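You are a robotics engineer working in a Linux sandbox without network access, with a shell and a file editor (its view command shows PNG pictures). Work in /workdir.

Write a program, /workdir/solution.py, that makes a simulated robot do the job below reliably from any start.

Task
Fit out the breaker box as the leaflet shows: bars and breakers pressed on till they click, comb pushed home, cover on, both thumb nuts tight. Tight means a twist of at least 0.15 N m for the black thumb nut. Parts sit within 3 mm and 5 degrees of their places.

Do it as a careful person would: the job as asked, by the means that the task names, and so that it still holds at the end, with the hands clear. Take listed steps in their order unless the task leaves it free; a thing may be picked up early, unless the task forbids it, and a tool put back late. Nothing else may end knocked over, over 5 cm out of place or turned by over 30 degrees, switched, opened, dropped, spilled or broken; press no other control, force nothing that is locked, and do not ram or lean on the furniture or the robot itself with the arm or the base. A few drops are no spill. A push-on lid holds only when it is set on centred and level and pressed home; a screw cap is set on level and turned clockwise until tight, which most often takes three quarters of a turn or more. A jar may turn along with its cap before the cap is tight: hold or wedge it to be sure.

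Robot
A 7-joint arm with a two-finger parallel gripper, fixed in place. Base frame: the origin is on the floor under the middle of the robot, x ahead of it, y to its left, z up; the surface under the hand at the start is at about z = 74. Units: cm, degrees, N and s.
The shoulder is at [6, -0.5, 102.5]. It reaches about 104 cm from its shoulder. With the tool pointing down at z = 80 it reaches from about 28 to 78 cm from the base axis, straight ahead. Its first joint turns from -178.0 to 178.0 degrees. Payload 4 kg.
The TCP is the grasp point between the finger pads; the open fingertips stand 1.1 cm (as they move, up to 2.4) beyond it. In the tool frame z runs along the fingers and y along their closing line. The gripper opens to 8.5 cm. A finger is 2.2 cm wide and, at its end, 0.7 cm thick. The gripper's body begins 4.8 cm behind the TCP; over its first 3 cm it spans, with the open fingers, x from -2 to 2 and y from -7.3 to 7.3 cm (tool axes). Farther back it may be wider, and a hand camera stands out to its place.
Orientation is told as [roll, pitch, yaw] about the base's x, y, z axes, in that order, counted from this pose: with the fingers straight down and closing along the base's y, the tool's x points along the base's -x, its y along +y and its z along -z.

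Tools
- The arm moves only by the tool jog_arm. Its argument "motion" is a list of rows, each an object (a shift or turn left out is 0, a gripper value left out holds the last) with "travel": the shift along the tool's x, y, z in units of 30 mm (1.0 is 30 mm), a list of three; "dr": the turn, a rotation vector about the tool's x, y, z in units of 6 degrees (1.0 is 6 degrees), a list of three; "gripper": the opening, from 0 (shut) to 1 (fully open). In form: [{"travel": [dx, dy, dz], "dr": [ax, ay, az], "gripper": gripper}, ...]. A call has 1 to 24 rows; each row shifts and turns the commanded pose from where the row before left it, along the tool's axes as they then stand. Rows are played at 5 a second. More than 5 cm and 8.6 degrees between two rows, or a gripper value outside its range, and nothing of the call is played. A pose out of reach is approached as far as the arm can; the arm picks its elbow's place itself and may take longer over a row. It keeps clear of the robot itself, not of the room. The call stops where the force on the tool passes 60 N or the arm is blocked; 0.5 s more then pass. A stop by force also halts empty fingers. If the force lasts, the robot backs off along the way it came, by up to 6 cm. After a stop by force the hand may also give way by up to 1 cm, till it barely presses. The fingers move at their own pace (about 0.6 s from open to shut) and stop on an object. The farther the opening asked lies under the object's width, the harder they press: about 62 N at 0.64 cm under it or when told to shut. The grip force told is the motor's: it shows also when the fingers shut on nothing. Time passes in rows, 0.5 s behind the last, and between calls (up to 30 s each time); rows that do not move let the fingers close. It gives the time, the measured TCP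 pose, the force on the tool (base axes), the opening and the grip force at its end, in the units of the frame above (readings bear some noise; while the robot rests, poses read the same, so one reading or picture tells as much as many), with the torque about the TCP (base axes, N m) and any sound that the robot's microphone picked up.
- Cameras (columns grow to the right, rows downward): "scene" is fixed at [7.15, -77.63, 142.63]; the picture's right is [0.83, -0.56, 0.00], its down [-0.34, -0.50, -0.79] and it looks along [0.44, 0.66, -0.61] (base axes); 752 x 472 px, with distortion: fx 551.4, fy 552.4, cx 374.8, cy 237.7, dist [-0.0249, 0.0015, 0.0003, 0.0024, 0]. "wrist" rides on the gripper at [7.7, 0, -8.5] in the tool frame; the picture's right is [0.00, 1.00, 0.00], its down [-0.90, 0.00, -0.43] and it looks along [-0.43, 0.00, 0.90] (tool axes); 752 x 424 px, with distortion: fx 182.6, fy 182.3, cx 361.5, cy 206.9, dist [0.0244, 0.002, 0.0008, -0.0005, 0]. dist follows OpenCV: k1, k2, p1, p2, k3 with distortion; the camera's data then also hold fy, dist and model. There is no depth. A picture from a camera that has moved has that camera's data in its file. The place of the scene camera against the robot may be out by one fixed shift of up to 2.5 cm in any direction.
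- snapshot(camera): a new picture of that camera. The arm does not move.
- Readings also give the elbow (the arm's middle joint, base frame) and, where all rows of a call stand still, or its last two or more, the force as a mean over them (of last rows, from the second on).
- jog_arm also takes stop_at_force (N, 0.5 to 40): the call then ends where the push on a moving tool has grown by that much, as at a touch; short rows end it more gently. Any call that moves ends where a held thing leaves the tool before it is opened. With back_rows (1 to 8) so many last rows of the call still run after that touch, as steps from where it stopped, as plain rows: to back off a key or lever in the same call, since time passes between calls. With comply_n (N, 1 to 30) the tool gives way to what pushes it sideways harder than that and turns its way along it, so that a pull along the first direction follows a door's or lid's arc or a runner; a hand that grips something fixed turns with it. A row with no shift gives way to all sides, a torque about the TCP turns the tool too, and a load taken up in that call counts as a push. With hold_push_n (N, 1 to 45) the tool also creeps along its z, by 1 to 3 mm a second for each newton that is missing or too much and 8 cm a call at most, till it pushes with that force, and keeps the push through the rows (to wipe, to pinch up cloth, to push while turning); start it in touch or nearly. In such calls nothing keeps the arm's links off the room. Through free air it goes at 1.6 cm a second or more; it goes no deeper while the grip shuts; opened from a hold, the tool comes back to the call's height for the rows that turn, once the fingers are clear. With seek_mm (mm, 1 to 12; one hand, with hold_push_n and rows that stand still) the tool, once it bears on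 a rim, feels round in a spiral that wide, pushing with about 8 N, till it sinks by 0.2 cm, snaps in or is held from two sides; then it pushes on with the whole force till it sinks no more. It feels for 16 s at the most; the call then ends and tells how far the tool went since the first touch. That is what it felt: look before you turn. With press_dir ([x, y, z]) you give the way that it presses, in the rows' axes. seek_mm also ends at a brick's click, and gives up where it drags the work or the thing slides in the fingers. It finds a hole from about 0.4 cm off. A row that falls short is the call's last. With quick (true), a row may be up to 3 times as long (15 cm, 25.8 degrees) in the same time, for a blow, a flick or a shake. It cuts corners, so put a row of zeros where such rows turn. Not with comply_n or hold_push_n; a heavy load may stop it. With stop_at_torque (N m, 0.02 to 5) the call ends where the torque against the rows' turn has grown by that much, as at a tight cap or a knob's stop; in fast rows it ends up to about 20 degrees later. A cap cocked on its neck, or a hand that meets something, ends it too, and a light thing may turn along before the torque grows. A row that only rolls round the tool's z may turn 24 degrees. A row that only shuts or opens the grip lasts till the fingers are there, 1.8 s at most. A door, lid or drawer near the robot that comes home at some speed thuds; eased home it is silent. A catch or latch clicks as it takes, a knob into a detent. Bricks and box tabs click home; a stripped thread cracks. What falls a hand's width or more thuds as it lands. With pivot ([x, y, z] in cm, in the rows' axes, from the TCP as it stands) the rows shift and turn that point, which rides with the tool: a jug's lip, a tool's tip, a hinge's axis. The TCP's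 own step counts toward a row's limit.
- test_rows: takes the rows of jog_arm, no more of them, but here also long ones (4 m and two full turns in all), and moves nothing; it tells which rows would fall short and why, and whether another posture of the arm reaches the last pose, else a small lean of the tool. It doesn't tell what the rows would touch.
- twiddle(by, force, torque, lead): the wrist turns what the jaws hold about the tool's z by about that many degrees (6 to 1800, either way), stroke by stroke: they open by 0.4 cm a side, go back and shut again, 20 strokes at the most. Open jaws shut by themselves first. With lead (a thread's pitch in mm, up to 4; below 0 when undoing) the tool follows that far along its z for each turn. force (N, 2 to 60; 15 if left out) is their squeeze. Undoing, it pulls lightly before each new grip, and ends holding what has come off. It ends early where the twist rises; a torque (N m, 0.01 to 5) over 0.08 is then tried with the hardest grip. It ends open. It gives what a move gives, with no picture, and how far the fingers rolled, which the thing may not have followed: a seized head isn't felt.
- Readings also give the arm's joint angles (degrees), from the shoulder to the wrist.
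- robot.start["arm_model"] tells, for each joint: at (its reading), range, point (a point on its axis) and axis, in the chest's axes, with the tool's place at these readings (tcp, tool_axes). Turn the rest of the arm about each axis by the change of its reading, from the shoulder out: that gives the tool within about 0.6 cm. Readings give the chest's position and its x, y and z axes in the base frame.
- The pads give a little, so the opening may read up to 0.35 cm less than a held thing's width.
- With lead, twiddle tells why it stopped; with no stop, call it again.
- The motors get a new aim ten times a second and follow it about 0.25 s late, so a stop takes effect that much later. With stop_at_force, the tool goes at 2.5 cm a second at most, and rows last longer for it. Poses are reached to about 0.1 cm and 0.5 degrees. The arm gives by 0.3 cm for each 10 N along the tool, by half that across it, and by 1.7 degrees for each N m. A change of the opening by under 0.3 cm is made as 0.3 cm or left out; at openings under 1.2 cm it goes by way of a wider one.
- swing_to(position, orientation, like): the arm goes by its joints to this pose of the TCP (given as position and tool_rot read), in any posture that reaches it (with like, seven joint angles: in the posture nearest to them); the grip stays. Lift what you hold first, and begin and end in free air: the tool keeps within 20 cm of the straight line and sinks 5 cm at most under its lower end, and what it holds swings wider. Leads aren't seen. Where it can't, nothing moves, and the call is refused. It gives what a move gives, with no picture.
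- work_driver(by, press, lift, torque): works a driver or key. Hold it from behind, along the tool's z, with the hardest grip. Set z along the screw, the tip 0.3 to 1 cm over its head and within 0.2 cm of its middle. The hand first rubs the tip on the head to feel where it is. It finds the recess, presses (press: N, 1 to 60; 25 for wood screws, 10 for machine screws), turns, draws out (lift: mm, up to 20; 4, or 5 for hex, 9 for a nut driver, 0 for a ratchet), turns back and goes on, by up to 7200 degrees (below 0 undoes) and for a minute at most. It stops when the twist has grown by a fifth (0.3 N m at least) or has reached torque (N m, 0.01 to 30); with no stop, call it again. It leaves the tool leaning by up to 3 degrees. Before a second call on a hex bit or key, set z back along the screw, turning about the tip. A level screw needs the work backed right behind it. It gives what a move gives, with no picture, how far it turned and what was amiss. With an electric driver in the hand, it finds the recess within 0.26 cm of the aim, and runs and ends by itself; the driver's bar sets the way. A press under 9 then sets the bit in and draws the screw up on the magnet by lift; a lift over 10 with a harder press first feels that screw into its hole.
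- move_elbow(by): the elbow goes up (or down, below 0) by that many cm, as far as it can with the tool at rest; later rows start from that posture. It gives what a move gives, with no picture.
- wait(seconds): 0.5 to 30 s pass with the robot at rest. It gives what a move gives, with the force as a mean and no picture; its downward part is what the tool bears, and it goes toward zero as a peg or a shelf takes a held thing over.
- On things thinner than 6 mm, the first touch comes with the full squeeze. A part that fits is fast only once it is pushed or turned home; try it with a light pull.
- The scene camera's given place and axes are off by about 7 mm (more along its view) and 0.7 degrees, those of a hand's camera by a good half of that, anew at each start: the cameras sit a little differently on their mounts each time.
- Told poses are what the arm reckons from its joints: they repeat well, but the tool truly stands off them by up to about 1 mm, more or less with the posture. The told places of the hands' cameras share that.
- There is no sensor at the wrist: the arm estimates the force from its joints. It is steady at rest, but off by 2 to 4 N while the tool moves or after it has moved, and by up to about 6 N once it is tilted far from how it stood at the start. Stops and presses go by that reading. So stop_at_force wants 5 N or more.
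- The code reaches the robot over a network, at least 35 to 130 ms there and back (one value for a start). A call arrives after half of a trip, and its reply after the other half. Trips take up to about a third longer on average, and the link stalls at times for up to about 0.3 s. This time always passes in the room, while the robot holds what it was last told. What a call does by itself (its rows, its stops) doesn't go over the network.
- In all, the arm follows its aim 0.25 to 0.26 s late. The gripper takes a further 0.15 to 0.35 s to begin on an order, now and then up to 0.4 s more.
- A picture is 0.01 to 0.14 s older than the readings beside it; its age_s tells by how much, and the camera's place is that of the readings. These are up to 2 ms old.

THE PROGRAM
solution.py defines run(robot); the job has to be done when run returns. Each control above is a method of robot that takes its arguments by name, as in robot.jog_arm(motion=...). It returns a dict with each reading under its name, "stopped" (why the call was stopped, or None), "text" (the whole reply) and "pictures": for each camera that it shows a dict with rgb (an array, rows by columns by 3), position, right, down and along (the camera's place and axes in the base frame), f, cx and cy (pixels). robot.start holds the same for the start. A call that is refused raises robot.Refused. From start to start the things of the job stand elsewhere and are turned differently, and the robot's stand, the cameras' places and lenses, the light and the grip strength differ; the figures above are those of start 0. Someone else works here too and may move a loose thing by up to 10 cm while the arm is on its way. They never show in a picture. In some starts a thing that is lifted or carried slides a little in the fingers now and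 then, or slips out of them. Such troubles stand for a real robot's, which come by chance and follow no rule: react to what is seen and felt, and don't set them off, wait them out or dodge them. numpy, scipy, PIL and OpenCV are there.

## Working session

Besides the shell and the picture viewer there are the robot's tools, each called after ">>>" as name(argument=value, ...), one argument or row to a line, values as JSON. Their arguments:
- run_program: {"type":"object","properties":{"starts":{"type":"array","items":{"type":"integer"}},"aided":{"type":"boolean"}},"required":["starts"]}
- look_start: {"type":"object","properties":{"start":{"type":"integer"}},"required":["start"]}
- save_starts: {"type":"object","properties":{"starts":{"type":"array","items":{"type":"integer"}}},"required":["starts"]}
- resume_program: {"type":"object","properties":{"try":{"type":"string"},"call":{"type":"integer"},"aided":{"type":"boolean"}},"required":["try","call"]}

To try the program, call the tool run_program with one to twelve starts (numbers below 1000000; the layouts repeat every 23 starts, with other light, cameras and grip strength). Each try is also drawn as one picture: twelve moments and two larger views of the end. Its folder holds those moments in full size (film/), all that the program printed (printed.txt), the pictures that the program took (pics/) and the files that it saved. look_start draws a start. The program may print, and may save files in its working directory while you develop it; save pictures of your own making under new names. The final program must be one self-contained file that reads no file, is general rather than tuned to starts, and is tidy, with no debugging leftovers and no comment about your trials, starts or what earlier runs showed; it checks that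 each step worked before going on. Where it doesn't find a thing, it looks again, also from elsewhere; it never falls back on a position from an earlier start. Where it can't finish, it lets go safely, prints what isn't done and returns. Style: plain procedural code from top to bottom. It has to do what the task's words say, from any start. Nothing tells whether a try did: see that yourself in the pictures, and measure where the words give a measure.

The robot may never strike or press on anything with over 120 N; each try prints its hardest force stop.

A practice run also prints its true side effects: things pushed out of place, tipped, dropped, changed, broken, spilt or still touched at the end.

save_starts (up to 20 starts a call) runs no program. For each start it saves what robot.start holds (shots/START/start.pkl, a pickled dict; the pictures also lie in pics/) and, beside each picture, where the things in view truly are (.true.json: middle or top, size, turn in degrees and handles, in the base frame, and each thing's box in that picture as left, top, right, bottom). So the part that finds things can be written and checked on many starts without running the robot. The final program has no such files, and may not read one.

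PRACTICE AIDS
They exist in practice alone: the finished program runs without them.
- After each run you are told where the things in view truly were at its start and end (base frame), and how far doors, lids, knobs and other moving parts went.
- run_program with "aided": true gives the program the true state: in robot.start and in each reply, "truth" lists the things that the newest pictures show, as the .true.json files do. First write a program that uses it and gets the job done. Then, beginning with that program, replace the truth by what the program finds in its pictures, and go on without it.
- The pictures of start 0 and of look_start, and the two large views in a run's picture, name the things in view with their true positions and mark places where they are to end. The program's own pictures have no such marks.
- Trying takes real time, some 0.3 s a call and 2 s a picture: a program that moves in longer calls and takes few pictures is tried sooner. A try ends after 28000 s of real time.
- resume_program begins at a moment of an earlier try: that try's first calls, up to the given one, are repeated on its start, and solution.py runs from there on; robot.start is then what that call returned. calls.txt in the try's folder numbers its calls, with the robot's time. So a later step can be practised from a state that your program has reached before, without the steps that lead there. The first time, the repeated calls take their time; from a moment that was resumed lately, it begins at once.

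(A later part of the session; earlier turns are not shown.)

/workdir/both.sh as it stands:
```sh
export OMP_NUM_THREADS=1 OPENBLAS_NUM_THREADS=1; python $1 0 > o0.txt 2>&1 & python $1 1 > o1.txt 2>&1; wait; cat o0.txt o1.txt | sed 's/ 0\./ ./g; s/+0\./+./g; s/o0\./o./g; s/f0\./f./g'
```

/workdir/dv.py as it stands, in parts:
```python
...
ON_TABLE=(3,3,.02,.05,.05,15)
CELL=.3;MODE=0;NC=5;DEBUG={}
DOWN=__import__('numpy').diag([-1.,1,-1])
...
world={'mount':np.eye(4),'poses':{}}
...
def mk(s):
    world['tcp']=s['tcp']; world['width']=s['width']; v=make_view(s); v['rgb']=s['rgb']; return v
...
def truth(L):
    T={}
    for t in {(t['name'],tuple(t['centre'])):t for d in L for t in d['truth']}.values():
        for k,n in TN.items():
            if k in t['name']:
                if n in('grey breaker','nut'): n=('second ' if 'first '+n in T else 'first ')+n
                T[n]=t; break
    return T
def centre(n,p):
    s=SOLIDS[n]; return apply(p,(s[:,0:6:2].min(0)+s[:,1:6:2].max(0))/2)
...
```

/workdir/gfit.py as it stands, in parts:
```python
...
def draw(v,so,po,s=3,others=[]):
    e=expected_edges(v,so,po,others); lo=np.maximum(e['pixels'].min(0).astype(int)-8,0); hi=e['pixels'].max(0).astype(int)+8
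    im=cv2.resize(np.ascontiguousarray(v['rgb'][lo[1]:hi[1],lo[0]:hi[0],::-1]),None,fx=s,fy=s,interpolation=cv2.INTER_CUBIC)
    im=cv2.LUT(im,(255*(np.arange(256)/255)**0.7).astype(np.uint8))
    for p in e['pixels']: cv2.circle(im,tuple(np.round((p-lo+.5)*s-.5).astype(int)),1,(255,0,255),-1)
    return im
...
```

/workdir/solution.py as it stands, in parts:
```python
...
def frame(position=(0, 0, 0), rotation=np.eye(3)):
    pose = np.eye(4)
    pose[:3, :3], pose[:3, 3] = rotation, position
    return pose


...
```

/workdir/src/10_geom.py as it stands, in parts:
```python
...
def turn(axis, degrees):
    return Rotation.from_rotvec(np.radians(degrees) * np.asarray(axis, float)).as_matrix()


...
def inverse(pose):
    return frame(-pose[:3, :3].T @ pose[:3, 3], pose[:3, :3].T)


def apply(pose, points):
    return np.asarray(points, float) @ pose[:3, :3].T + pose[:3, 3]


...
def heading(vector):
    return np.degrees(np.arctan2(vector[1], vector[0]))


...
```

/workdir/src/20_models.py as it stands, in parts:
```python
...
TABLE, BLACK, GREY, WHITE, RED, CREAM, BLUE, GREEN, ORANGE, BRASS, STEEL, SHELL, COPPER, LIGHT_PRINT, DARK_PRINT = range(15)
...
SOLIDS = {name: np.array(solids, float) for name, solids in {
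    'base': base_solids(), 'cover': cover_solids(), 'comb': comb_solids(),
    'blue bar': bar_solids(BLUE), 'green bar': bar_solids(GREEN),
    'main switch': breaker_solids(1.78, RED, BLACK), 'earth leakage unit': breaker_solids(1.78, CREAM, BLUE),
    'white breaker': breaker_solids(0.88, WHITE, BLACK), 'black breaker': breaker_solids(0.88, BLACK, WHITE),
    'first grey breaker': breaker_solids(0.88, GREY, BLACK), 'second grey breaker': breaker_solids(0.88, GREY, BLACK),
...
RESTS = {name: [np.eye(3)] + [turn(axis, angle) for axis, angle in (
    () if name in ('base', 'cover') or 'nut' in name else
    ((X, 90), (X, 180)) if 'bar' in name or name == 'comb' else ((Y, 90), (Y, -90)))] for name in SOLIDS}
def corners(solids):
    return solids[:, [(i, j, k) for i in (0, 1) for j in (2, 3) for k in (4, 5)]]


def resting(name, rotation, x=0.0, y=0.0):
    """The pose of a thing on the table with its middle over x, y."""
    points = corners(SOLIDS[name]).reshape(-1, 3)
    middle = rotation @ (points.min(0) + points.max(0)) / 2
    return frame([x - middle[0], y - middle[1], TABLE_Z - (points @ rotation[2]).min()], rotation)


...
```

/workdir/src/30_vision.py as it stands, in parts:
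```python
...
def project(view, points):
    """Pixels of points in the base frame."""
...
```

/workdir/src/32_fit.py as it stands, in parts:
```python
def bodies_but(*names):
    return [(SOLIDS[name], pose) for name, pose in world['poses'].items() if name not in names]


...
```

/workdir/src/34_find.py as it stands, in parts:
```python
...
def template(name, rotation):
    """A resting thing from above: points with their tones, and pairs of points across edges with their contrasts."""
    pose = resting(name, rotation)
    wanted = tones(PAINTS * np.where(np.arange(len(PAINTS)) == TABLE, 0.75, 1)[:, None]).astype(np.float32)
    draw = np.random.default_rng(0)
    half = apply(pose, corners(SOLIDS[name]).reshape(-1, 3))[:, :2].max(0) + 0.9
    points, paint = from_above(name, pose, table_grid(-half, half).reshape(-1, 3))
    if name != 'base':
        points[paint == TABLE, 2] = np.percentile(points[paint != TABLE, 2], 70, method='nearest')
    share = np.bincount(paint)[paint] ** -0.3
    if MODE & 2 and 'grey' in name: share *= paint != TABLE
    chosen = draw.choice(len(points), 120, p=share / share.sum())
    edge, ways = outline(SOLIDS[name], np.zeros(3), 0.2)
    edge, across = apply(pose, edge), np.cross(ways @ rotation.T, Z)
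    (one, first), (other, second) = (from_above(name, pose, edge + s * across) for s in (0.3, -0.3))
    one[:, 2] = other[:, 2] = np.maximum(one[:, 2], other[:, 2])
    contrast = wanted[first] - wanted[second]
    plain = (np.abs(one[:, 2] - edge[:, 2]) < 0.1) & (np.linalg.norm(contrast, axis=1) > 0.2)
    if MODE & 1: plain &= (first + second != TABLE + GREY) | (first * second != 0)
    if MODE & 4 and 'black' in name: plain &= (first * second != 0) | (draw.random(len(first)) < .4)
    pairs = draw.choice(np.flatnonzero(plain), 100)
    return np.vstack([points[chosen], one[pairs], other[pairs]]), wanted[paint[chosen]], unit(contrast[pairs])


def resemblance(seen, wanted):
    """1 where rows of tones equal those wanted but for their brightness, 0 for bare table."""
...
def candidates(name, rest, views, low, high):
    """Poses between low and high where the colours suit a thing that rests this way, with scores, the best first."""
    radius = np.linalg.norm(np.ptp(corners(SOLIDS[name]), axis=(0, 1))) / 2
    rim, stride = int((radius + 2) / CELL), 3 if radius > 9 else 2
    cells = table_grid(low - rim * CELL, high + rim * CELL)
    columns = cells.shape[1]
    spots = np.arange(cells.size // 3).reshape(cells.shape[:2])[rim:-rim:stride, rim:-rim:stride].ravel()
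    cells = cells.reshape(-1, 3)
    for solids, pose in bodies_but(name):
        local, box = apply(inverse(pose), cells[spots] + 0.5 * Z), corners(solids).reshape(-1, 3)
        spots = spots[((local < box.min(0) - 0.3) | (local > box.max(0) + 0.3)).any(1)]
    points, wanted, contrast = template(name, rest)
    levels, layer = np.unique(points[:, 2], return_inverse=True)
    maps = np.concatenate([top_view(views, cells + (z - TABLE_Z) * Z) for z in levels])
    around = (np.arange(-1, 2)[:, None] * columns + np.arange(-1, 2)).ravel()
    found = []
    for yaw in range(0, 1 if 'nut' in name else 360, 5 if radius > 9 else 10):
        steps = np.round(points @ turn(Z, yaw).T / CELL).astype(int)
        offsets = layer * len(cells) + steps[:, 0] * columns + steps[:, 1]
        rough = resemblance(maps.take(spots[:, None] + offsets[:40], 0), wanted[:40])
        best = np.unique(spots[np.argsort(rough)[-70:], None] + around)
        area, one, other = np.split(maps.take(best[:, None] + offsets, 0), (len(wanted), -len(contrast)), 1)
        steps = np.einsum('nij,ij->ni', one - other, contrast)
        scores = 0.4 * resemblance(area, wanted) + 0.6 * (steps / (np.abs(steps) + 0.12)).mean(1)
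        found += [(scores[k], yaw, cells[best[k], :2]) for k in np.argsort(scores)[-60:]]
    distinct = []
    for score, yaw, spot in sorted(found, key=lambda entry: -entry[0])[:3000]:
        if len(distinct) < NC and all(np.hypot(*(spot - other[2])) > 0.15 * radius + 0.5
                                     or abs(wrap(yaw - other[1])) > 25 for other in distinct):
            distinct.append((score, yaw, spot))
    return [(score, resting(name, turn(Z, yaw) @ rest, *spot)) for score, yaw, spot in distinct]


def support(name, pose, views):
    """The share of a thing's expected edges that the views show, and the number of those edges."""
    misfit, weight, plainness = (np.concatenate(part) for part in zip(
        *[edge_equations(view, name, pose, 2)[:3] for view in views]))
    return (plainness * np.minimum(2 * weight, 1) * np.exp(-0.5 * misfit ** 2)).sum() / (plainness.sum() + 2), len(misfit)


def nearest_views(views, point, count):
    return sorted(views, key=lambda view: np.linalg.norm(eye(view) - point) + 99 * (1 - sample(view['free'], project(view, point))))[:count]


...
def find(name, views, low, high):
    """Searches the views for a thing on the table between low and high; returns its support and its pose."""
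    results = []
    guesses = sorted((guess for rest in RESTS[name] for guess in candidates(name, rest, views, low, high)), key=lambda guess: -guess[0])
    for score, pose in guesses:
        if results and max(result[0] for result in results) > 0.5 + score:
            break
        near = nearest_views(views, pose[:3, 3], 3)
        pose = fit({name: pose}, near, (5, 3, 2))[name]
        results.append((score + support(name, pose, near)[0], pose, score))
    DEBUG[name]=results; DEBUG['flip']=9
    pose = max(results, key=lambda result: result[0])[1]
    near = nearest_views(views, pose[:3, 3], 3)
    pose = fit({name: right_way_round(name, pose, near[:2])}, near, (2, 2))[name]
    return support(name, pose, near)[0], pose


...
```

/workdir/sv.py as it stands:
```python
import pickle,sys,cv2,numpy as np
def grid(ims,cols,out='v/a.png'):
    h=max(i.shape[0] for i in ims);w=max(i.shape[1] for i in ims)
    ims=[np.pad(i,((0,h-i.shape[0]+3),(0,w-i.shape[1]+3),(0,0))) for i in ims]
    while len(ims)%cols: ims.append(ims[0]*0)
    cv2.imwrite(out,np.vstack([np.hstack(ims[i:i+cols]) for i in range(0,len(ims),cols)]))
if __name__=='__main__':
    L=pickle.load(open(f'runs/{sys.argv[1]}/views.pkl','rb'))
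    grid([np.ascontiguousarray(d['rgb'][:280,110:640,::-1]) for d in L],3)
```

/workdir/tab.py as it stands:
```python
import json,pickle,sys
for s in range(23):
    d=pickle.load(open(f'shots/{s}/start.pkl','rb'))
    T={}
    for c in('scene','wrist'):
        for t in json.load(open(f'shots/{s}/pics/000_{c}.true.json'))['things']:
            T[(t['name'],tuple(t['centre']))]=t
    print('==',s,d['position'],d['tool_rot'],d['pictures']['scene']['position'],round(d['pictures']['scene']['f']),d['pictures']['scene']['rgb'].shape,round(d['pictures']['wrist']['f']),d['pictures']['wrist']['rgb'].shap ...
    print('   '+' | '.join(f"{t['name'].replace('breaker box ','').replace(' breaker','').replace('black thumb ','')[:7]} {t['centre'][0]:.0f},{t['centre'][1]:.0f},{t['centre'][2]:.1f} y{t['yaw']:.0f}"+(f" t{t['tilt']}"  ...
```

View /workdir/v/a.png

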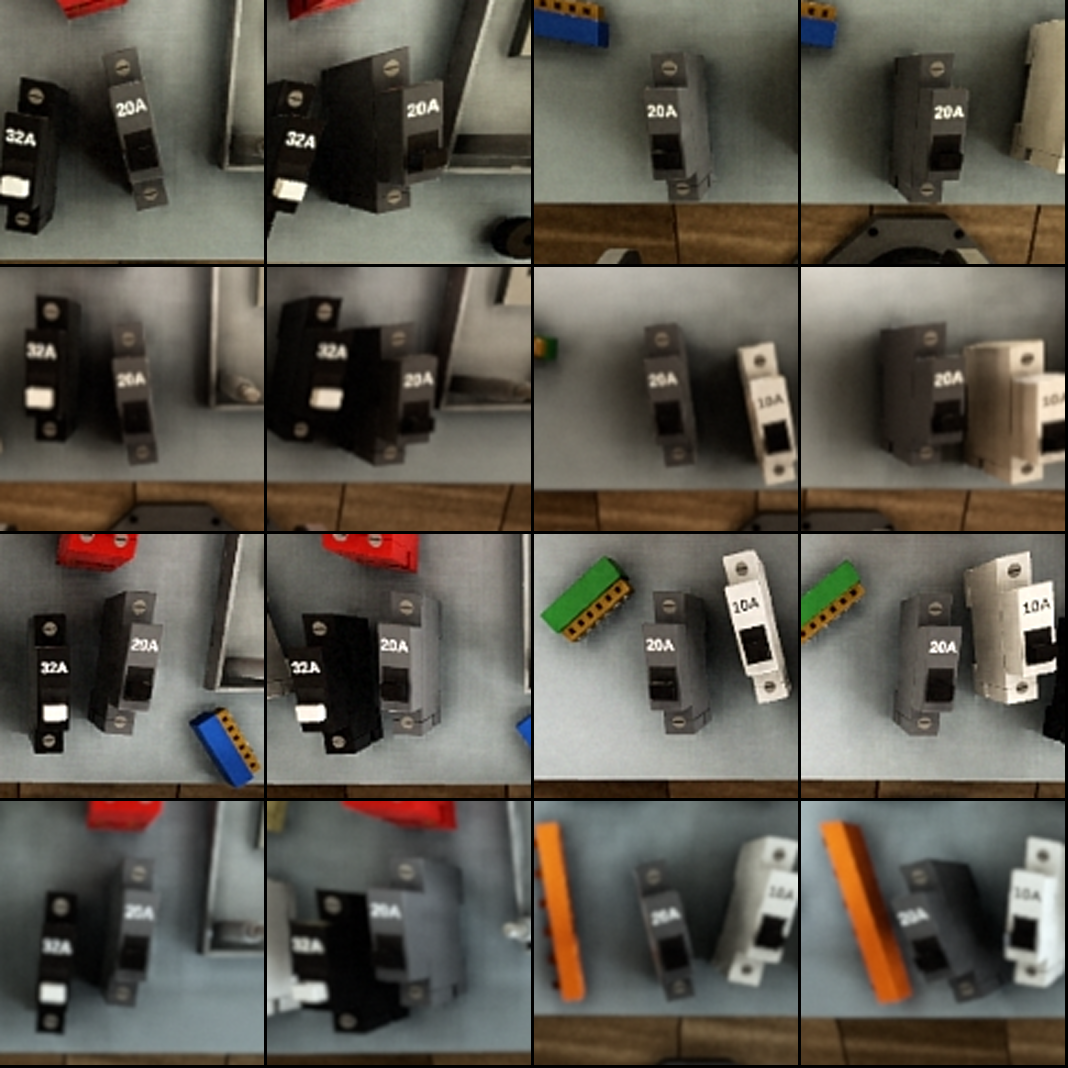

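```bash
cd /workdir; python - <<'E'
s=open('src/34_find.py').read()
old=s[s.index("    results = []\n    guesses"):s.index("    DEBUG[name]=results")]
new="""    results = []
    for rest in RESTS[name]:
        for rank, (score, pose) in enumerate(candidates(name, rest, views, low, high)):
            if results and max(result[0] for result in results) > score + (0.5 if rank else 0.85):
                break
            near = nearest_views(views, pose[:3, 3], 3)
            pose = fit({name: pose}, near, (5, 3, 2))[name]
            results.append((score + support(name, pose, near)[0], pose, score))
"""
s=s.replace(old,new)
open('src/34_find.py','w').write(s)
E
sed -i 's/MODE=0;NC=5/MODE=7;NC=8/' dv.py
sed -i "s/^ORDER=.*/ORDER=['cover','comb','main switch','earth leakage unit','blue bar','green bar','first nut','second nut','white breaker','black breaker','first grey breaker','second grey breaker']/" t.py
time bash both.sh t.py | cut -c1-400 | sed 's/base [^|]*| cover [^|]*| //'
```

```text
start24 53.1 -0.4 3 10 cover .78+.86 f.06 | comb .89+.43 BAD0.7,-180 | main  .72+.57 | earth .54+.64 o.51 | blue  .83+.78 | green .91+.68 o.94 | first .92+.63 | secon .92+.54 | white .70+.57 o.72 | black .54+.64 o.41 | first .72+.58 | secon .68+.63 o.44
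start26 48.9 1.0 3 10 cover .63+.83 f.27 | comb .79+.73 | main  .67+.74 o.56 | earth .66+.85 o.71 | blue  .85+.70 | green .91+.67 | first .87+.73 | secon .86+.73 | white .77+.74 | black .62+.72 o.54 | first .78+.62 | secon .70+.19 o.08 BAD5.6,35
start28 48.0 -0.1 2 9 cover .80+.87 f.36 | comb .84+.56 | main  .87+.71 o.98 | earth .64+.82 o.86 | blue  .89+.78 | green .92+.71 o.87 | first .93+.65 | secon .93+.65 | white .70+.60 | black .56+.75 o.58 f.45 | first .69+.64 | secon .67+.68 o.57
start30 48.0 .1 2 8 cover .76+.75 f.34 | comb .73+.63 | main  .74+.72 o.66 | earth .61+.75 | blue  .89+.73 o.90 | green .91+.81 o1.06 | first .93+.65 | secon .84+.63 | white .68+.72 | black .69+.75 | first .72+.65 | secon .63+.79 o.64
start37 52.8 -0.6 3 11 cover .83+.89 f.31 | comb .77+.60 f.44 | main  .78+.76 | earth .75+.86 o.92 | blue  .85+.87 o.77 | green .91+.75 | first .93+.76 | secon .91+.73 | white .64+.79 | black .62+.71 o.46 | first .73+.70 | secon .58+.53 o.19
start43 57.9 -0.3 3 11 cover .76+.82 f.09 | comb .79+.64 | main  .74+.64 | earth .64+.64 o.56 | blue  .87+.80 o.97 | green .90+.69 o.88 | first .92+.58 | secon .92+.57 | white .72+.57 | black .51+.61 o.42 f.42 | first .71+.61 | secon .56+.54 o.30
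start25 38.7 .2 2 8 cover .80+.86 f.29 | comb .71+.73 | main  .75+.62 o.50 | earth .63+.68 | blue  .88+.76 o.57 | green .92+.79 o.91 | first .93+.67 | secon .86+.61 | white .63+.66 o.66 | black .71+.70 | first .72+.63 | secon .70+.60 o.53
start27 53.4 .0 3 9 cover .77+.90 f.13 | comb .83+.60 | main  .73+.63 o.50 | earth .55+.74 | blue  .84+.74 | green .58+.81 | first .93+.65 | secon .92+.63 | white .63+.67 | black .40+.64 o.30 | first .74+.62 | secon .58+.72 o.47
start29 43.5 -0.2 2 8 cover .78+.86 f.45 | comb .73+.72 | main  .78+.69 o.52 | earth .66+.83 | blue  .81+.70 o.65 | green .90+.78 | first .91+.73 | secon .83+.73 | white .72+.74 | black .59+.71 o.49 | first .82+.73 | secon .69+.76 o.59
start34 52.5 -0.9 2 9 cover .77+.73 f.32 | comb .89+.49 BAD0.8,0 | main  .89+.66 o.91 | earth .69+.71 o.83 | blue  .87+.80 o.91 | green .64+.91 | first .91+.55 | secon .91+.53 | white .76+.64 | black .65+.66 o.50 | first .78+.75 | secon .68+.66 o.55
start40 43.2 .6 2 10 cover .73+.84 f.23 | comb .87+.48 BAD0.7,180 | main  .89+.75 o1.02 | earth .72+.72 o.77 | blue  .86+.77 | green .61+.67 o.59 | first .91+.56 | secon .91+.59 | white .70+.49 o.47 | black .52+.60 o.39 f.49 | first .75+.66 | secon .66+.57 o.46
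start44 53.4 .5 3 9 cover .81+.83 f.29 | comb .79+.75 | main  .68+.69 o.41 | earth .62+.79 | blue  .78+.85 | green .88+.77 o.89 | first .92+.70 | secon .92+.70 | white .68+.76 | black .63+.80 o.57 | first .66+.83 | secon .65+.65 o.48
real	1m15.375s
user	2m22.505s
sys	0m0.377s
```

```bash
cd /workdir; cat > t3.py <<'E'
exec(open('dv.py').read())
ims=[]
for k,n in ((24,'comb'),(34,'comb'),(40,'comb'),(28,'comb'),(26,'second grey breaker')):
    r=f'runs/021_start{k}/views.pkl'
    L=pickle.load(open(r,'rb')); world.update(pickle.load(open(r.replace('views','found'),'rb'))); V=[mk(s) for s in L]; T=truth(L)
    del world['poses'][n]
    s,p=find(n,V[7:],np.array([world['xe'],-62]),np.array([world['xf'],62]))
    c=np.array(T[n]['centre']); print(k,T[n]['centre'],T[n]['yaw'],T[n]['tilt'])
    for tot,q,sc in DEBUG[n]: print('  ',round(sc,2),round(tot-sc,2),centre(n,q).round(1),q[2,:3].round(0),round(heading(q[:3,0])))
    if n=='comb':
      for v in nearest_views(V[7:],c,3):
        q=project(v,c).astype(int); im=np.pad(v['rgb'],((60,60),(60,60),(0,0)))[q[1]:q[1]+120,q[0]:q[0]+120,::-1]
        ims.append(cv2.resize(np.ascontiguousarray(im),None,fx=2.2,fy=2.2,interpolation=cv2.INTER_CUBIC))
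grid(ims,6)
E
python t3.py; python tab.py | grep -i -o "comb[^|]*" | head -3; python - <<'E'
import json,glob
for s in range(23):
    T=json.load(open(glob.glob(f'/workdir/shots/{s}/pics/*scene*.true.json')[0]))
    T=T if isinstance(T,list) else T.get('things',T)
    print(s,[(t['name'][:6],t['tilt']) for t in T if t.get('tilt')],end='; ')
E
```

```text
24 [75.0, 29.0, 74.8] -93.0 0
   0.73 0.45 [74.9 29.1 74.8] [-0. -0.  1.] -93
   0.89 0.25 [74.6 28.8 75.1] [-0.  1.  0.] 91
   0.89 0.43 [74.9 28.9 75.1] [-0.  1.  0.] -93
   0.74 0.37 [74.9 29.1 74.8] [-0. -0. -1.] 88
34 [71.1, 40.5, 74.8] 96.0 0
   0.8 0.53 [71.  40.6 74.8] [-0. -0.  1.] 96
   0.89 0.49 [71.5 40.8 75.1] [ 0.  1. -0.] -83
   0.78 0.48 [71.1 40.6 74.8] [ 0. -0. -1.] -84
40 [62.6, 35.8, 74.8] -105.0 0
   0.76 0.54 [62.5 35.7 74.8] [-0. -0.  1.] -106
   0.87 0.47 [62.3 35.8 75.1] [0. 1. 0.] -106
   0.87 0.37 [62.3 35.9 75.1] [-0.  1. -0.] 73
   0.71 0.44 [62.5 35.7 74.8] [ 0. -0. -1.] 74
28 [67.4, 50.5, 74.8] -93.0 0
   0.84 0.6 [67.5 50.6 74.8] [-0. -0.  1.] -94
   0.89 0.43 [67.2 50.8 75.1] [0. 1. 0.] 89
   0.85 0.51 [67.5 50.6 74.8] [-0.  0. -1.] 86
26 [54.1, 27.7, 77.5] -88.0 0
   0.61 0.1 [ 64.6 -28.1  77.6] [-0.  0.  1.] 81
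   0.6 0.12 [ 66.3 -28.   77.5] [-0.  0.  1.] -106
   0.59 0.15 [ 64.4 -28.4  77.5] [-0.  0.  1.] 113
   0.58 0.21 [55.5  5.6 77.6] [-0. -0.  1.] 109
   0.57 0.1 [ 66.2 -27.6  77.6] [0. 0. 1.] -68
   0.56 0.11 [ 65.1 -28.8  77.5] [-0. -0.  1.] 154
   0.56 0.14 [52.8 26.4 77.5] [-0. -0.  1.] 130
   0.56 0.17 [52.6 -7.5 77.6] [ 0. -0.  1.] -132
   0.76 0.0 [ 66.  -55.9  74.9] [-1.  0.  0.] 78
   0.76 0.0 [ 70.5 -56.2  74.9] [-1. -0.  0.] 65
   0.73 0.05 [ 72.8 -54.3  74.9] [-1. -0.  0.] 124
   0.71 0.05 [ 67.5 -23.7  74.9] [-1.  0. -0.] -91
   0.71 0.0 [ 68.7 -56.4  74.9] [-1. -0. -0.] -46
   0.7 0.19 [58.5  1.5 74.9] [-1. -0.  0.] 147
   0.7 0.02 [ 54.5 -23.6  74.9] [-1. -0. -0.] -81
   0.69 0.1 [ 66.2 -53.7  74.9] [-1.  0.  0.] 82
   0.73 0.09 [ 52.1 -32.4  74.9] [ 1. -0. -0.] 8
   0.73 0.07 [ 65.8 -55.1  74.9] [ 1. -0. -0.] -56
   0.72 0.03 [61.7 15.2 74.9] [ 1. -0.  0.] 88
   0.71 0.03 [ 53.5 -29.   74.9] [ 1.  0. -0.] -64
   0.7 0.02 [ 55.6 -23.6  74.9] [ 1. -0. -0.] 21
   0.7 0.02 [ 54.1 -23.6  74.9] [ 1. -0.  0.] -96
   0.7 0.01 [ 55.5 -27.7  74.9] [ 1. -0. -0.] -116
   0.7 0.0 [ 67.9 -55.4  74.9] [ 1.  0. -0.] 51
0 [('blue n', 90), ('green ', 90)]; 1 [('blue n', 90), ('green ', 90)]; 2 [('blue n', 90), ('green ', 90)]; 3 [('earth ', 90), ('blue n', 90), ('green ', 90)]; 4 [('blue n', 90)]; 5 [('red ma', 90), ('earth ', 90), ('blue n', 90), ('green ', 90)]; 6 [('blue n', 90), ('green ', 90)]; 7 [('blue n', 90), ('green ', 90)]; 8 [('blue n', 90), ('green ', 90)]; 9 [('blue n', 90), ('green ', 90)]; 10 [('earth ', 90), ('blue n', 90), ('green ', 90)]; 11 [('red ma', 90), ('earth ', 90), ('blue n', 90)]; 12 [('blue n', 90), ('green ', 90)]; 13 [('earth ', 90), ('blue n', 90), ('green ', 90)]; 14 [('earth ', 90), ('blue n', 90), ('green ', 90)]; 15 [('blue n', 90), ('green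 ', 90)]; 16 [('earth ', 90), ('blue n', 90), ('green ', 90)]; 17 [('red ma', 90), ('earth ', 90), ('blue n', 90)]; 18 [('blue n', 90), ('green ', 90)]; 19 [('blue n', 90), ('green ', 90)]; 20 [('blue n', 90), ('green ', 90)]; 21 [('blue n', 90), ('green ', 90)]; 22 [('earth ', 90), ('blue n', 90), ('green ', 90)]; 
```

View /workdir/v/a.png

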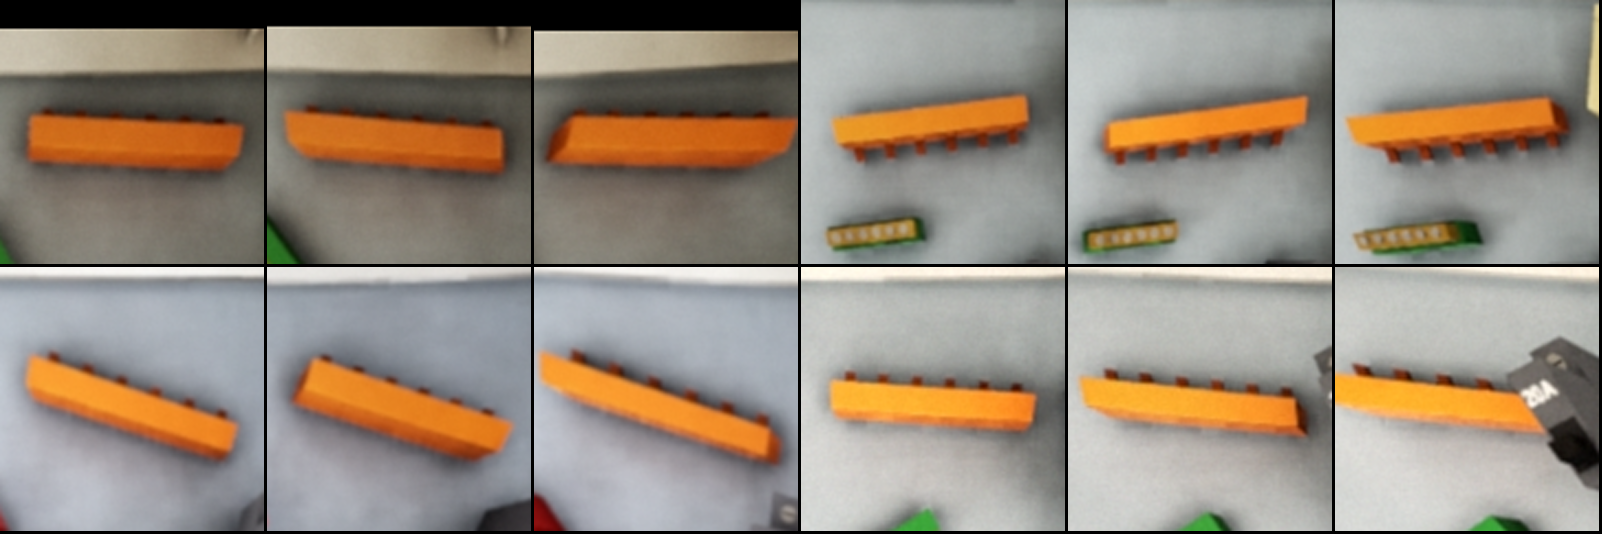

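```bash
cd /workdir; python - <<'E'
s=open('src/34_find.py').read()
old=s[s.index("    for solids, pose in bodies_but(name):\n        local"):s.index("    points, wanted, contrast = template(name, rest)")]
new="""    taken = np.zeros(len(cells), bool)
    for solids, pose in bodies_but(name):
        local, box = apply(inverse(pose), cells + 0.5 * Z), corners(solids).reshape(-1, 3)
        taken |= ((local > box.min(0)) & (local < box.max(0))).all(1)
    box = apply(resting(name, rest), corners(SOLIDS[name]).reshape(-1, 3))
    footprint = np.mgrid[-1:2, -1:2, 0:1].reshape(3, -1).T * (box.max(0) - 0.6)
"""
s=s.replace(old,new)
old=s[s.index("        steps = np.round(points @"):s.index("        area, one, other")]
new="""        offsets, under = (np.round(where @ turn(Z, yaw).T / CELL).astype(int) @ [columns, 1, 0] for where in (points, footprint))
        offsets += layer * len(cells)
        free = spots[~taken[spots[:, None] + under].any(1)]
        rough = resemblance(maps.take(free[:, None] + offsets[:40], 0), wanted[:40])
        best = np.unique(free[np.argsort(rough)[-90:], None] + around)
"""
s=s.replace(old,new)
s=s.replace("    if MODE & 2 and 'grey' in name: share *= paint != TABLE\n","    if 'grey' in name:\n        share *= paint != TABLE\n")
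s=s.replace("""    if MODE & 1: plain &= (first + second != TABLE + GREY) | (first * second != 0)
    if MODE & 4 and 'black' in name: plain &= (first * second != 0) | (draw.random(len(first)) < .4)
""","""    if 'grey' in name or 'black' in name:
        plain &= (first != TABLE) & (second != TABLE) | (draw.random(len(first)) < 0.4 * ('black' in name))
""")
s=s.replace("np.argsort(scores)[-60:]","np.argsort(scores)[-200:]").replace("[:3000]","[:4000]").replace("< NC","< 8")
s=s.replace("""    for rest in RESTS[name]:
        for rank, (score, pose) in enumerate(candidates(name, rest, views, low, high)):
""","""    for kind, rest in enumerate(RESTS[name]):
        for rank, (score, pose) in enumerate(candidates(name, rest, views, low, high)):
            score -= 0.22 * (kind > (0 if name == 'comb' or 'breaker' in name else 1 if 'bar' in name else 2))
""")
open('src/34_find.py','w').write(s)
E
time bash both.sh t.py | cut -c1-400 | sed 's/base [^|]*| cover [^|]*| //'
```

```text
start24 53.1 -0.4 2 8 cover .78+.86 f.06 | comb .73+.45 | main  .72+.57 | earth .54+.64 o.51 | blue  .83+.78 | green .91+.68 o.62 | first .92+.63 | secon .92+.54 | white .70+.57 | black .54+.64 | first .72+.58 | secon .71+.63 o.70
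start26 48.9 1.0 2 8 cover .63+.83 f.27 | comb .79+.73 | main  .67+.74 o.56 | earth .66+.85 o.71 | blue  .85+.70 | green .91+.67 | first .87+.73 | secon .86+.73 | white .77+.74 | black .62+.72 | first .71+.62 | secon .67+.66 o.71
start28 48.0 -0.1 3 12 cover .80+.87 f.36 | comb .84+.56 | main  .87+.71 o.98 | earth .64+.82 o.86 | blue  .89+.78 | green .92+.71 o.87 | first .93+.65 | secon .93+.65 | white .70+.60 | black .56+.75 f.45 | first .71+.64 | secon .61+.68 o.67
start30 48.0 .1 3 9 cover .76+.75 f.34 | comb .73+.63 | main  .74+.72 o.66 | earth .61+.75 | blue  .89+.73 o.90 | green .91+.81 o1.03 | first .93+.65 | secon .84+.63 | white .68+.72 | black .69+.75 | first .72+.65 | secon .59+.79 o.74
start37 52.8 -0.6 3 11 cover .83+.89 f.31 | comb .77+.60 f.44 | main  .78+.76 | earth .75+.86 o.92 | blue  .85+.87 o.77 | green .91+.75 | first .93+.76 | secon .91+.73 | white .64+.79 | black .62+.71 | first .74+.74 | secon .58+.73 o.62
start43 57.9 -0.3 3 9 cover .76+.82 f.09 | comb .79+.64 | main  .74+.64 | earth .64+.64 o.56 | blue  .87+.80 o.97 | green .90+.69 o.88 | first .92+.58 | secon .92+.57 | white .72+.57 | black .51+.61 o.64 f.42 | first .66+.61 | secon .65+.54 o.55
start25 38.7 .2 3 9 cover .80+.86 f.29 | comb .71+.73 | main  .75+.62 o.50 | earth .63+.68 | blue  .88+.76 o.57 | green .92+.79 o.91 | first .93+.67 | secon .86+.61 | white .63+.66 | black .71+.70 | first .74+.63 | secon .72+.60 o.70
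start27 53.4 .0 2 8 cover .77+.90 f.13 | comb .83+.60 | main  .73+.63 o.50 | earth .55+.74 | blue  .84+.74 | green .58+.81 | first .93+.65 | secon .92+.63 | white .63+.67 | black .40+.64 o.30 | first .71+.62 | secon .67+.72 o.76
start29 43.5 -0.2 3 9 cover .78+.86 f.45 | comb .73+.72 | main  .78+.69 o.52 | earth .66+.83 | blue  .81+.70 o.58 | green .90+.78 | first .91+.73 | secon .83+.73 | white .72+.74 | black .59+.71 | first .78+.73 | secon .74+.76
start34 52.5 -0.9 3 11 cover .77+.73 f.32 | comb .80+.53 | main  .89+.66 o.91 | earth .69+.71 o.83 | blue  .87+.80 o.91 | green .64+.91 | first .91+.55 | secon .91+.53 | white .76+.64 | black .65+.66 | first .74+.66 | secon .72+.75
start40 43.2 .6 3 12 cover .73+.84 f.23 | comb .76+.54 | main  .89+.75 o1.02 | earth .72+.72 o.77 | blue  .86+.77 | green .61+.67 | first .91+.56 | secon .91+.59 | white .70+.49 | black .52+.60 f.49 | first .66+.57 | secon .66+.66 o.68
start44 53.4 .5 3 10 cover .81+.83 f.29 | comb .79+.75 | main  .68+.69 o.41 | earth .62+.79 | blue  .78+.85 | green .88+.77 o.89 | first .92+.70 | secon .92+.70 | white .68+.76 | black .63+.80 | first .69+.65 | secon .65+.83
real	1m15.480s
user	2m28.204s
sys	0m0.518s
```

```bash
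cd /workdir; ls runs/015_start0; cut -c1-330 runs/015_start0/printed.txt | tail -42; grep -i twiddle runs/015_start0/calls.txt | cut -c1-200
```

```text
calls.txt
film
film.png
pics
printed.txt
shots.pkl
solution.py
grip t 390.4 p [62.88, -18.13, 82.97] r [0.1, 0.1, -93.2] F [0.2, 0.9, 1.4] g 1.93 0.1 q [-16.4, 50.1, 2.9, 69.5, -2.7, 60.5, 106.5] stop None [] {}
  truth [('breaker box base', [59.0, -17.9, 77.8], -93.0, 0), ('breaker box cover', [59.1, -17.8, 78.6], -93.0, 1)]
grip t 397.7 p [45.24, -26.15, 76.62] r [0.5, -0.1, 169.9] F [-1.3, 0.0, 0.6] g 2.48 61.9 q [-19.1, 44.5, 22.2, 101.8, -24.6, 38.3, 45.0] stop None [] {}
go t 404.7 p [53.02, -7.78, 83.02] r [0.0, 0.0, 169.8] F [0.4, 0.2, 1.2] g 2.48 61.7 q [6.1, 38.3, 24.2, 98.4, -20.1, 47.6, 17.0] stop stopped in row 13: the force on the tool changed by as much as was asked; the commanded pose now lies on the row's line, as far along as the tool got [] {}
touch [-9.74 -6.48  9.02] [-0.  0.  1.] [0.0, 0.0, 169.8] 2.48  stopped in row 13: the force on the tool changed by as much 
tw [-9.7  -6.41  8.93] [ 0. -0.  0.] [0.8, -0.2, -10.1] 3.71  
    time_s: 453.6 | position: [53.09, -7.83, 82.93] | tool_rot: [0.8, -0.2, -10.1] | force: [-0.1, 0.0, 0.2] | mean force: [-0.1, 0.14, 0.01] | ft_torque: [0.01, -0.12, 0.06] | grip_width: 3.71 | grip_force: 0.1 | fingers rolled: 720.0 | strokes: 5
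  truth [('black thumb nut', [53.2, -7.8, 80.9], 70.0, 0), ('black thumb nut', [47.2, -33.2, 74.7], 113.0, 0)]
tw [-9.75 -6.34  8.67] [ 0. -0. -0.] [-0.3, -0.3, -10.1] 3.67  
    time_s: 512.3 | position: [53.16, -7.78, 82.67] | tool_rot: [-0.3, -0.3, -10.1] | force: [-0.4, -0.4, -0.1] | mean force: [-0.46, -0.51, -0.18] | ft_torque: [0.0, -0.14, 0.07] | grip_width: 3.67 | grip_force: 0.1 | fingers rolled: 720.0 | strokes: 5
  truth [('black thumb nut', [53.1, -7.8, 80.7], 65.0, 0), ('black thumb nut', [47.2, -33.2, 74.7], 113.0, 0)]
tw [-9.76 -6.44  8.53] [ 0. -1.  0.] [-0.8, 0.3, 68.4] 3.64  the twist at the wrist rose to the torque asked for
    time_s: 565.4 | position: [53.06, -7.77, 82.53] | tool_rot: [-0.8, 0.3, 68.4] | force: [-0.7, -0.4, 0.2] | mean force: [-0.64, -0.39, 0.14] | ft_torque: [0.0, -0.22, 0.01] | grip_width: 3.64 | grip_force: 0.0 | fingers rolled: 506.0 | strokes: 5 | stopped: the twist at the wrist rose to the torque asked for
  truth [('black thumb nut', [53.1, -7.8, 80.5], -98.0, 0), ('black thumb nut', [47.2, -33.2, 74.7], 113.0, 0)]
grip t 572.9 p [47.17, -33.15, 76.66] r [0.1, 0.1, 170.1] F [-1.5, 0.1, 0.3] g 2.48 62.2 q [-35.1, 48.1, 6.5, 89.0, -7.0, 43.2, 34.6] stop None [] {}
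go t 580.9 p [64.79, -27.9, 83.05] r [0.0, 0.3, 169.9] F [-0.7, 1.4, 1.3] g 2.48 61.9 q [-22.8, 57.5, 7.2, 53.3, -6.6, 69.3, 18.8] stop stopped in row 13: the force on the tool changed by as much as was asked; the commanded pose now lies on the row's line, as far along as the tool got [] {}
touch [9.69 6.39 9.05] [-1. -1.  1.] [0.0, 0.3, 169.9] 2.48  stopped in row 13: the force on the tool changed by as much 
tw [9.66 6.39 9.08] [ 1. -0. -0.] [-0.6, 0.2, 62.3] 3.74  the twist at the wrist rose to the torque asked for
    time_s: 598.5 | position: [64.79, -27.87, 83.08] | tool_rot: [-0.6, 0.2, 62.3] | force: [-0.4, -0.5, -0.3] | mean force: [-0.5, -0.35, -0.23] | ft_torque: [-0.04, -0.1, 0.15] | grip_width: 3.74 | grip_force: 0.0 | fingers rolled: 94.0 | strokes: 3 | stopped: the twist at the wrist rose to the torque asked for
  truth [('black thumb nut', [53.2, -7.8, 80.5], -98.0, 0), ('black thumb nut', [64.8, -27.9, 81.1], -25.0, 0)]
415 453.6 s twiddle
417 512.3 s twiddle
419 565.4 s twiddle
433 598.5 s twiddle
```

```bash
cd /workdir; cut -c1-170 runs/007_start0/printed.txt | head -60; python - <<'E'
import pickle
d=pickle.load(open('/workdir/shots/0/start.pkl','rb'))
print(d.keys()); print(d['arm_model'])
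E
```

```text
swing t 7.5 p [50.04, 0.01, 105.03] r [0.2, -0.1, -179.9] F [-0.7, 1.4, -0.2] g 8.5 0.1 q [26.0, 20.3, 37.4, 84.4, -12.1, 79.6, 12.1] stop None [] {}
gain 1
   e [ 0.04 -0.02  0.1 ] [-0.3 -0.1  0.1]
   e [-0.05 -0.01 -0.03] [ 0.3 -0.2 -0. ]
   e [0.08 0.02 0.02] [-0.2 -0.1  0. ]
   e [ 0.   -0.03  0.06] [0.2 0.2 0. ]
   e [-0.02  0.01 -0.08] [ 0.2  0.1 -0.1]
gain 1
   e [-0.03 -0.01 -0.02] [-0.1  0.3 -0.2]
   e [0.04 0.03 0.11] [ 0.1 -0.1 -0. ]
   e [-0.01 -0.06 -0.08] [ 0.1 -0.1  0.1]
   e [-0.02  0.08  0.07] [ 0.1 -0.1 -0. ]
   e [ 0.   -0.03 -0.06] [-0.1  0.4 -0. ]
gain 0.5
   e [0.07 0.08 0.04] [-0.3 -0.2  0. ]
   e [-0.02 -0.04  0.  ] [ 0.2 -0.1  0.1]
   e [-0.03 -0.05  0.01] [ 0.1 -0.   0.1]
   e [0.02 0.01 0.03] [ 0.1 -0.   0.1]
   e [ 0.   -0.03  0.02] [-0.4  0.1 -0. ]
gain 0.5
   e [-0.05  0.03  0.01] [-0.3  0.4 -0. ]
   e [-0.04  0.01  0.02] [-0.1 -0.3 -0.1]
   e [-0.04  0.03  0.01] [-0.1 -0.3 -0.1]
   e [-0.04  0.02  0.  ] [-0.3  0.2 -0.1]
   e [ 0.02 -0.06  0.  ] [-0.3  0.2 -0.1]
== red
  see red [62.0, 2.4, 77.5] -86.0 0
  see red [62.0, 2.4, 77.5] -86.0 0
  see red [62.0, 2.4, 77.5] -86.0 0
grip t 41.7 p [61.93, 2.37, 80.77] r [-0.2, 0.3, -85.9] F [0.9, 0.2, 0.1] g 4.51 60.8 q [8.5, 47.8, 11.6, 80.0, -11.0, 53.5, 100.0] stop None [] {}
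[0.01 0.03 0.34] [57.87, -12.35, 82.09] [0.3, -0.3, -93.7] F [-0.1, 0.1, -1.6] T [-0.02, 0.03, -0.04] w 4.51 60.8  
[0.02 0.07 0.03] [57.88, -12.31, 81.78] [0.4, -0.1, -93.7] F [0.0, 2.3, -2.6] T [-0.23, 0.08, 0.04] w 4.51 61.2  
[ 0.04  0.05 -0.09] [57.9, -12.33, 81.66] [0.4, 0.0, -93.7] F [0.1, 3.8, 2.1] T [-0.06, 0.06, 0.06] w 4.51 61.2  
[ 0.07  0.05 -0.1 ] [57.93, -12.33, 81.65] [0.4, 0.0, -93.7] F [-0.7, 4.3, 6.0] T [-0.09, 0.18, 0.05] w 4.51 61.2  
[ 0.09  0.05 -0.11] [57.95, -12.33, 81.64] [0.3, 0.0, -93.7] F [-2.3, 4.4, 11.5] T [-0.02, 0.25, 0.05] w 4.51 60.8  
[ 0.08  0.06 -0.13] [57.94, -12.32, 81.62] [0.3, 0.0, -93.7] F [-4.0, 4.8, 16.5] T [-0.02, 0.35, 0.08] w 4.51 61.3  
[ 0.09  0.05 -0.14] [57.95, -12.33, 81.61] [0.2, 0.1, -93.6] F [-5.6, 5.0, 21.5] T [0.06, 0.41, 0.1] w 4.51 61.4  
[ 0.1   0.13 -0.24] [57.96, -12.25, 81.51] [0.1, -0.3, -93.7] F [-7.2, 7.2, 26.2] T [-0.25, 0.43, 0.0] w 4.51 61.3  {'heard': 'snap'}
[ 0.1   0.13 -0.24] [57.96, -12.25, 81.51] [0.1, -0.3, -93.7] F [-7.7, 7.6, 30.8] T [-0.26, 0.51, -0.02] w 4.51 61.2  
[ 0.1   0.13 -0.25] [57.96, -12.25, 81.5] [0.1, -0.3, -93.7] F [-9.4, 7.9, 36.0] T [-0.28, 0.6, 0.03] w 4.51 61.3  
[ 0.11  0.13 -0.25] [57.97, -12.25, 81.5] [0.1, -0.3, -93.7] F [-10.8, 8.1, 40.9] T [-0.2, 0.66, -0.06] w 4.51 61.5  
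[ 0.11  0.13 -0.25] [57.97, -12.25, 81.5] [0.1, -0.3, -93.7] F [-12.4, 8.7, 46.2] T [-0.24, 0.74, 0.02] w 4.51 61.5  
eased [57.96, -12.25, 81.51] [0.1, -0.3, -93.7] F [-1.1, 6.0, 10.3] T [-0.26, 0.24, -0.03] w 4.51 61.4  
pull [57.96, -12.25, 81.51] [0.1, -0.3, -93.7] F [1.6, 5.3, 1.5] T [-0.31, 0.1, -0.06] w 4.51 61.5  
grip t 72.4 p [57.96, -12.25, 81.51] r [0.1, -0.3, -93.7] F [-0.5, 1.6, 0.3] g 5.98 0.1 q [-5.8, 44.3, 12.7, 86.4, -11.2, 50.4, 108.4] stop None [] {}
  truth [('red main switch', [58.0, -12.3, 78.3], -94.0, 0)]
== leak
  see leak [61.7, 9.8, 77.5] -82.0 0
  see leak [61.7, 9.8, 77.5] -82.0 0
  see leak [61.7, 9.8, 77.5] -82.0 0
grip t 88.4 p [61.62, 9.73, 80.69] r [-0.2, -0.3, -82.0] F [1.1, 0.6, -0.1] g 4.51 61.1 q [15.1, 48.3, 9.5, 78.8, -8.4, 53.8, 94.2] stop None [] {}
[ 0.02 -0.02  0.3 ] [57.63, -15.99, 82.05] [0.1, 0.1, -93.5] F [0.0, -0.4, -1.0] T [0.01, 0.03, -0.02] w 4.51 61.8  
[ 0.02 -0.03  0.01] [57.63, -16.0, 81.76] [0.2, 0.0, -93.5] F [0.5, -0.6, -1.8] T [0.02, -0.1, 0.04] w 4.51 61.4  
[ 0.05 -0.04 -0.17] [57.66, -16.01, 81.58] [0.1, 0.0, -93.5] F [-0.3, 0.4, 3.2] T [-0.14, 0.07, 0.06] w 4.51 61.1  
[ 0.09 -0.05 -0.18] [57.7, -16.02, 81.57] [0.1, 0.0, -93.5] F [-0.8, 0.8, 7.9] T [-0.15, 0.2, 0.03] w 4.51 61.7  
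[ 0.1  -0.05 -0.18] [57.71, -16.02, 81.57] [0.1, -0.1, -93.6] F [-1.8, 0.8, 12.9] T [-0.17, 0.26, 0.02] w 4.51 61.9  
[ 0.1  -0.05 -0.18] [57.71, -16.02, 81.57] [0.1, -0.1, -93.7] F [-3.3, 1.4, 17.9] T [-0.14, 0.34, -0.03] w 4.51 62.0  
[ 0.11 -0.06 -0.18] [57.72, -16.03, 81.57] [0.0, -0.1, -93.9] F [-4.9, 2.0, 23.0] T [-0.09, 0.41, -0.04] w 4.51 61.6  
[ 0.12 -0.06 -0.18] [57.73, -16.03, 81.57] [0.0, -0.1, -93.9] F [-5.9, 2.0, 26.3] T [-0.02, 0.47, -0.04] w 4.51 61.4  
[ 0.12 -0.07 -0.19] [57.73, -16.04, 81.56] [0.0, -0.1, -93.9] F [-7.4, 2.7, 31.3] T [-0.03, 0.56, -0.08] w 4.51 61.4  
dict_keys(['stopped', 'text', 'time_s', 'position', 'tool_rot', 'force', 'ft_torque', 'grip_width', 'grip_force', 'joint angles', 'elbow', 'chest position', 'chest axes', 'pictures', 'arm_model'])
{'at': [-2.02, 30.74, -39.2, 66.88, 18.85, 88.43, 146.55], 'range': [[-175.0, 175.0], [-126.0, 126.0], [-175.0, 175.0], [2.0, 145.0], [-175.0, 175.0], [-117.0, 117.0], [-175.0, 175.0]], 'point': [[6.0, 0.0, -12.84], [5.98, -0.54, 0.0], [16.71, -1.55, 18.08], [27.12, -1.43, 36.37], [44.16, 10.59, 36.02], [52.98, 16.45, 35.73], [52.98, 16.47, 18.99]], 'axis': [[0.0, 0.0, 1.0], [0.0353, 0.9994, 0.0], [-0.5108, 0.018, -0.8595], [-0.5155, 0.7937, 0.323], [-0.8333, -0.5522, 0.0268], [-0.5524, 0.8336, 0.0001], [-0.0004, -0.0004, 1.0]], 'slides': [False, False, False, False, False, False, False], 'tcp': [52.98, 16.48, 4.78], 'tool_axes': [[-1.0, -0.0014, -0.0004], [-0.0014, 1.0, 0.0004], [0.0004, 0.0004, -1.0]]}
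```

```bash
cd /workdir; cat > t3.py <<'E'
exec(open('dv.py').read())
import json
for s in range(23):
    T=[]
    for f in glob.glob(f'shots/{s}/pics/*.true.json'):
        t=json.load(open(f)); T+=t if isinstance(t,list) else t.get('things',t)
    b=[t for t in T if 'base' in t['name']][0]; P=frame([b['centre'][0],b['centre'][1],74],turn(Z,b['yaw']))
    r=[np.hypot(*apply(P,q)[:2]) for q in([9.7,6.4,0],[-9.7,-6.4,0],[-4.5,6.3,0],[3.5,6.3,0])]
    L=sorted({tuple(t['centre'][:2]) for t in T if 'leaflet' in t['name']},key=lambda c:c[1])
    if max(r)>73: print(s,b['centre'][:2],b['yaw'],np.round(r,1),L,[(t['name'][:9],t['centre'][:2]) for t in {t['name']+str(t['centre']):t for t in T}.values() if abs(t['centre'][1]-b['centre'][1])<20 and 'leaf' not in t['name'] and 'base' not in t['name']])
for r in sorted(glob.glob('runs/021*/found.pkl')):
    w=pickle.load(open(r,'rb')); print(r[14:16],round(w['xe'],1),round(w['xf'],1),end=' | ')
E
python t3.py; grep -n "def \|bias\|0\.1" runs/007_start0/solution.py | tail -30
```

```text
1 [68.5, -9.0] -90.0 [77.2 62.1 74.9 75.8] [] [('red main ', [71.9, 8.6]), ('grey brea', [60.2, 7.7]), ('blue neut', [56.3, -1.4]), ('black thu', [56.0, -11.3]), ('black thu', [67.5, -24.9])]
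4 [67.2, -8.4] -89.0 [75.9 60.6 73.5 74.5] [] [('red main ', [72.1, 8.7]), ('grey brea', [60.2, 7.1]), ('black thu', [69.7, -27.0])]
8 [68.5, 1.0] -90.0 [75.4 63.  75.  74.8] [] [('red main ', [71.9, 18.0]), ('grey brea', [59.5, 18.0]), ('black thu', [56.8, 10.3]), ('black thu', [71.3, -15.5])]
11 [68.3, 0.4] -90.0 [75.3 62.7 74.8 74.7] [] [('red main ', [72.5, 17.1]), ('grey brea', [61.8, 17.4]), ('black thu', [55.7, -4.2])]
14 [68.5, -4.0] -90.0 [76.1 62.4 74.8 75.2] [] [('red main ', [72.0, 15.1]), ('grey brea', [62.2, 13.5]), ('blue neut', [56.6, 5.0]), ('black thu', [56.3, -16.1])]
16 [68.5, -9.0] -90.0 [77.2 62.1 74.9 75.8] [(87.4, -9.0)] [('grey brea', [67.4, 5.7]), ('black bre', [60.1, 9.8]), ('black thu', [61.3, -24.4]), ('black thu', [71.4, -23.5])]
20 [73.5, -14.0] -90.0 [83.3 67.2 80.4 81.7] [] [('red main ', [77.0, 2.4]), ('grey brea', [66.8, 2.0]), ('black thu', [69.6, -29.6]), ('black thu', [62.1, -27.9])]
21 [68.5, 6.0] -90.0 [75.  64.1 75.5 74.8] [] [('red main ', [71.9, 24.3]), ('grey brea', [60.9, 22.8]), ('black thu', [57.0, -11.1]), ('black thu', [56.5, 9.5])]
24 53.1 77.4 | 25 38.7 63.0 | 26 48.9 73.8 | 27 53.4 78.0 | 28 48.0 72.9 | 29 43.5 67.8 | 30 48.0 72.9 | 34 52.5 77.1 | 37 52.8 77.4 | 40 43.2 68.4 | 43 57.9 82.5 | 44 53.4 78.3 | 4:def rpy(r,p,y): return Rot.from_euler('xyz',[r,p,y],degrees=True).as_matrix()@R0
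5:def to_rpy(R): return Rot.from_matrix(R@R0).as_euler('xyz',degrees=True)
7:def init(robot):
9:def pose(r=None):
12:def rows_to(p0,Ra,p1,Rb,step=4.5,turn=8.,grip=None):
21:def show(tag=''):
24:def go(p,R=None,step=4.5,turn=8.,grip=None,**kw):
33:def swing(p,R,like=None):
36:def grip(w):
38:def snap(cam='wrist',tag=''):
47:def truth(name,r=None):
49:def Rz(a): return Rot.from_euler('z',a,degrees=True).as_matrix()
50:def tip(w): return 1.1+np.sqrt(5.75**2-(3.7-(8.54-w)/2)**2)-4.4
51:def txt():
53:def tr(names):
56:def exact(p,R,n=2):
62:def brief(tag=''):
65:def fine(p,R,gain=.7,n=4,say=False):
72:def find(name,near):
76:def run(robot):
82:    def put(name,o,x,off):
```

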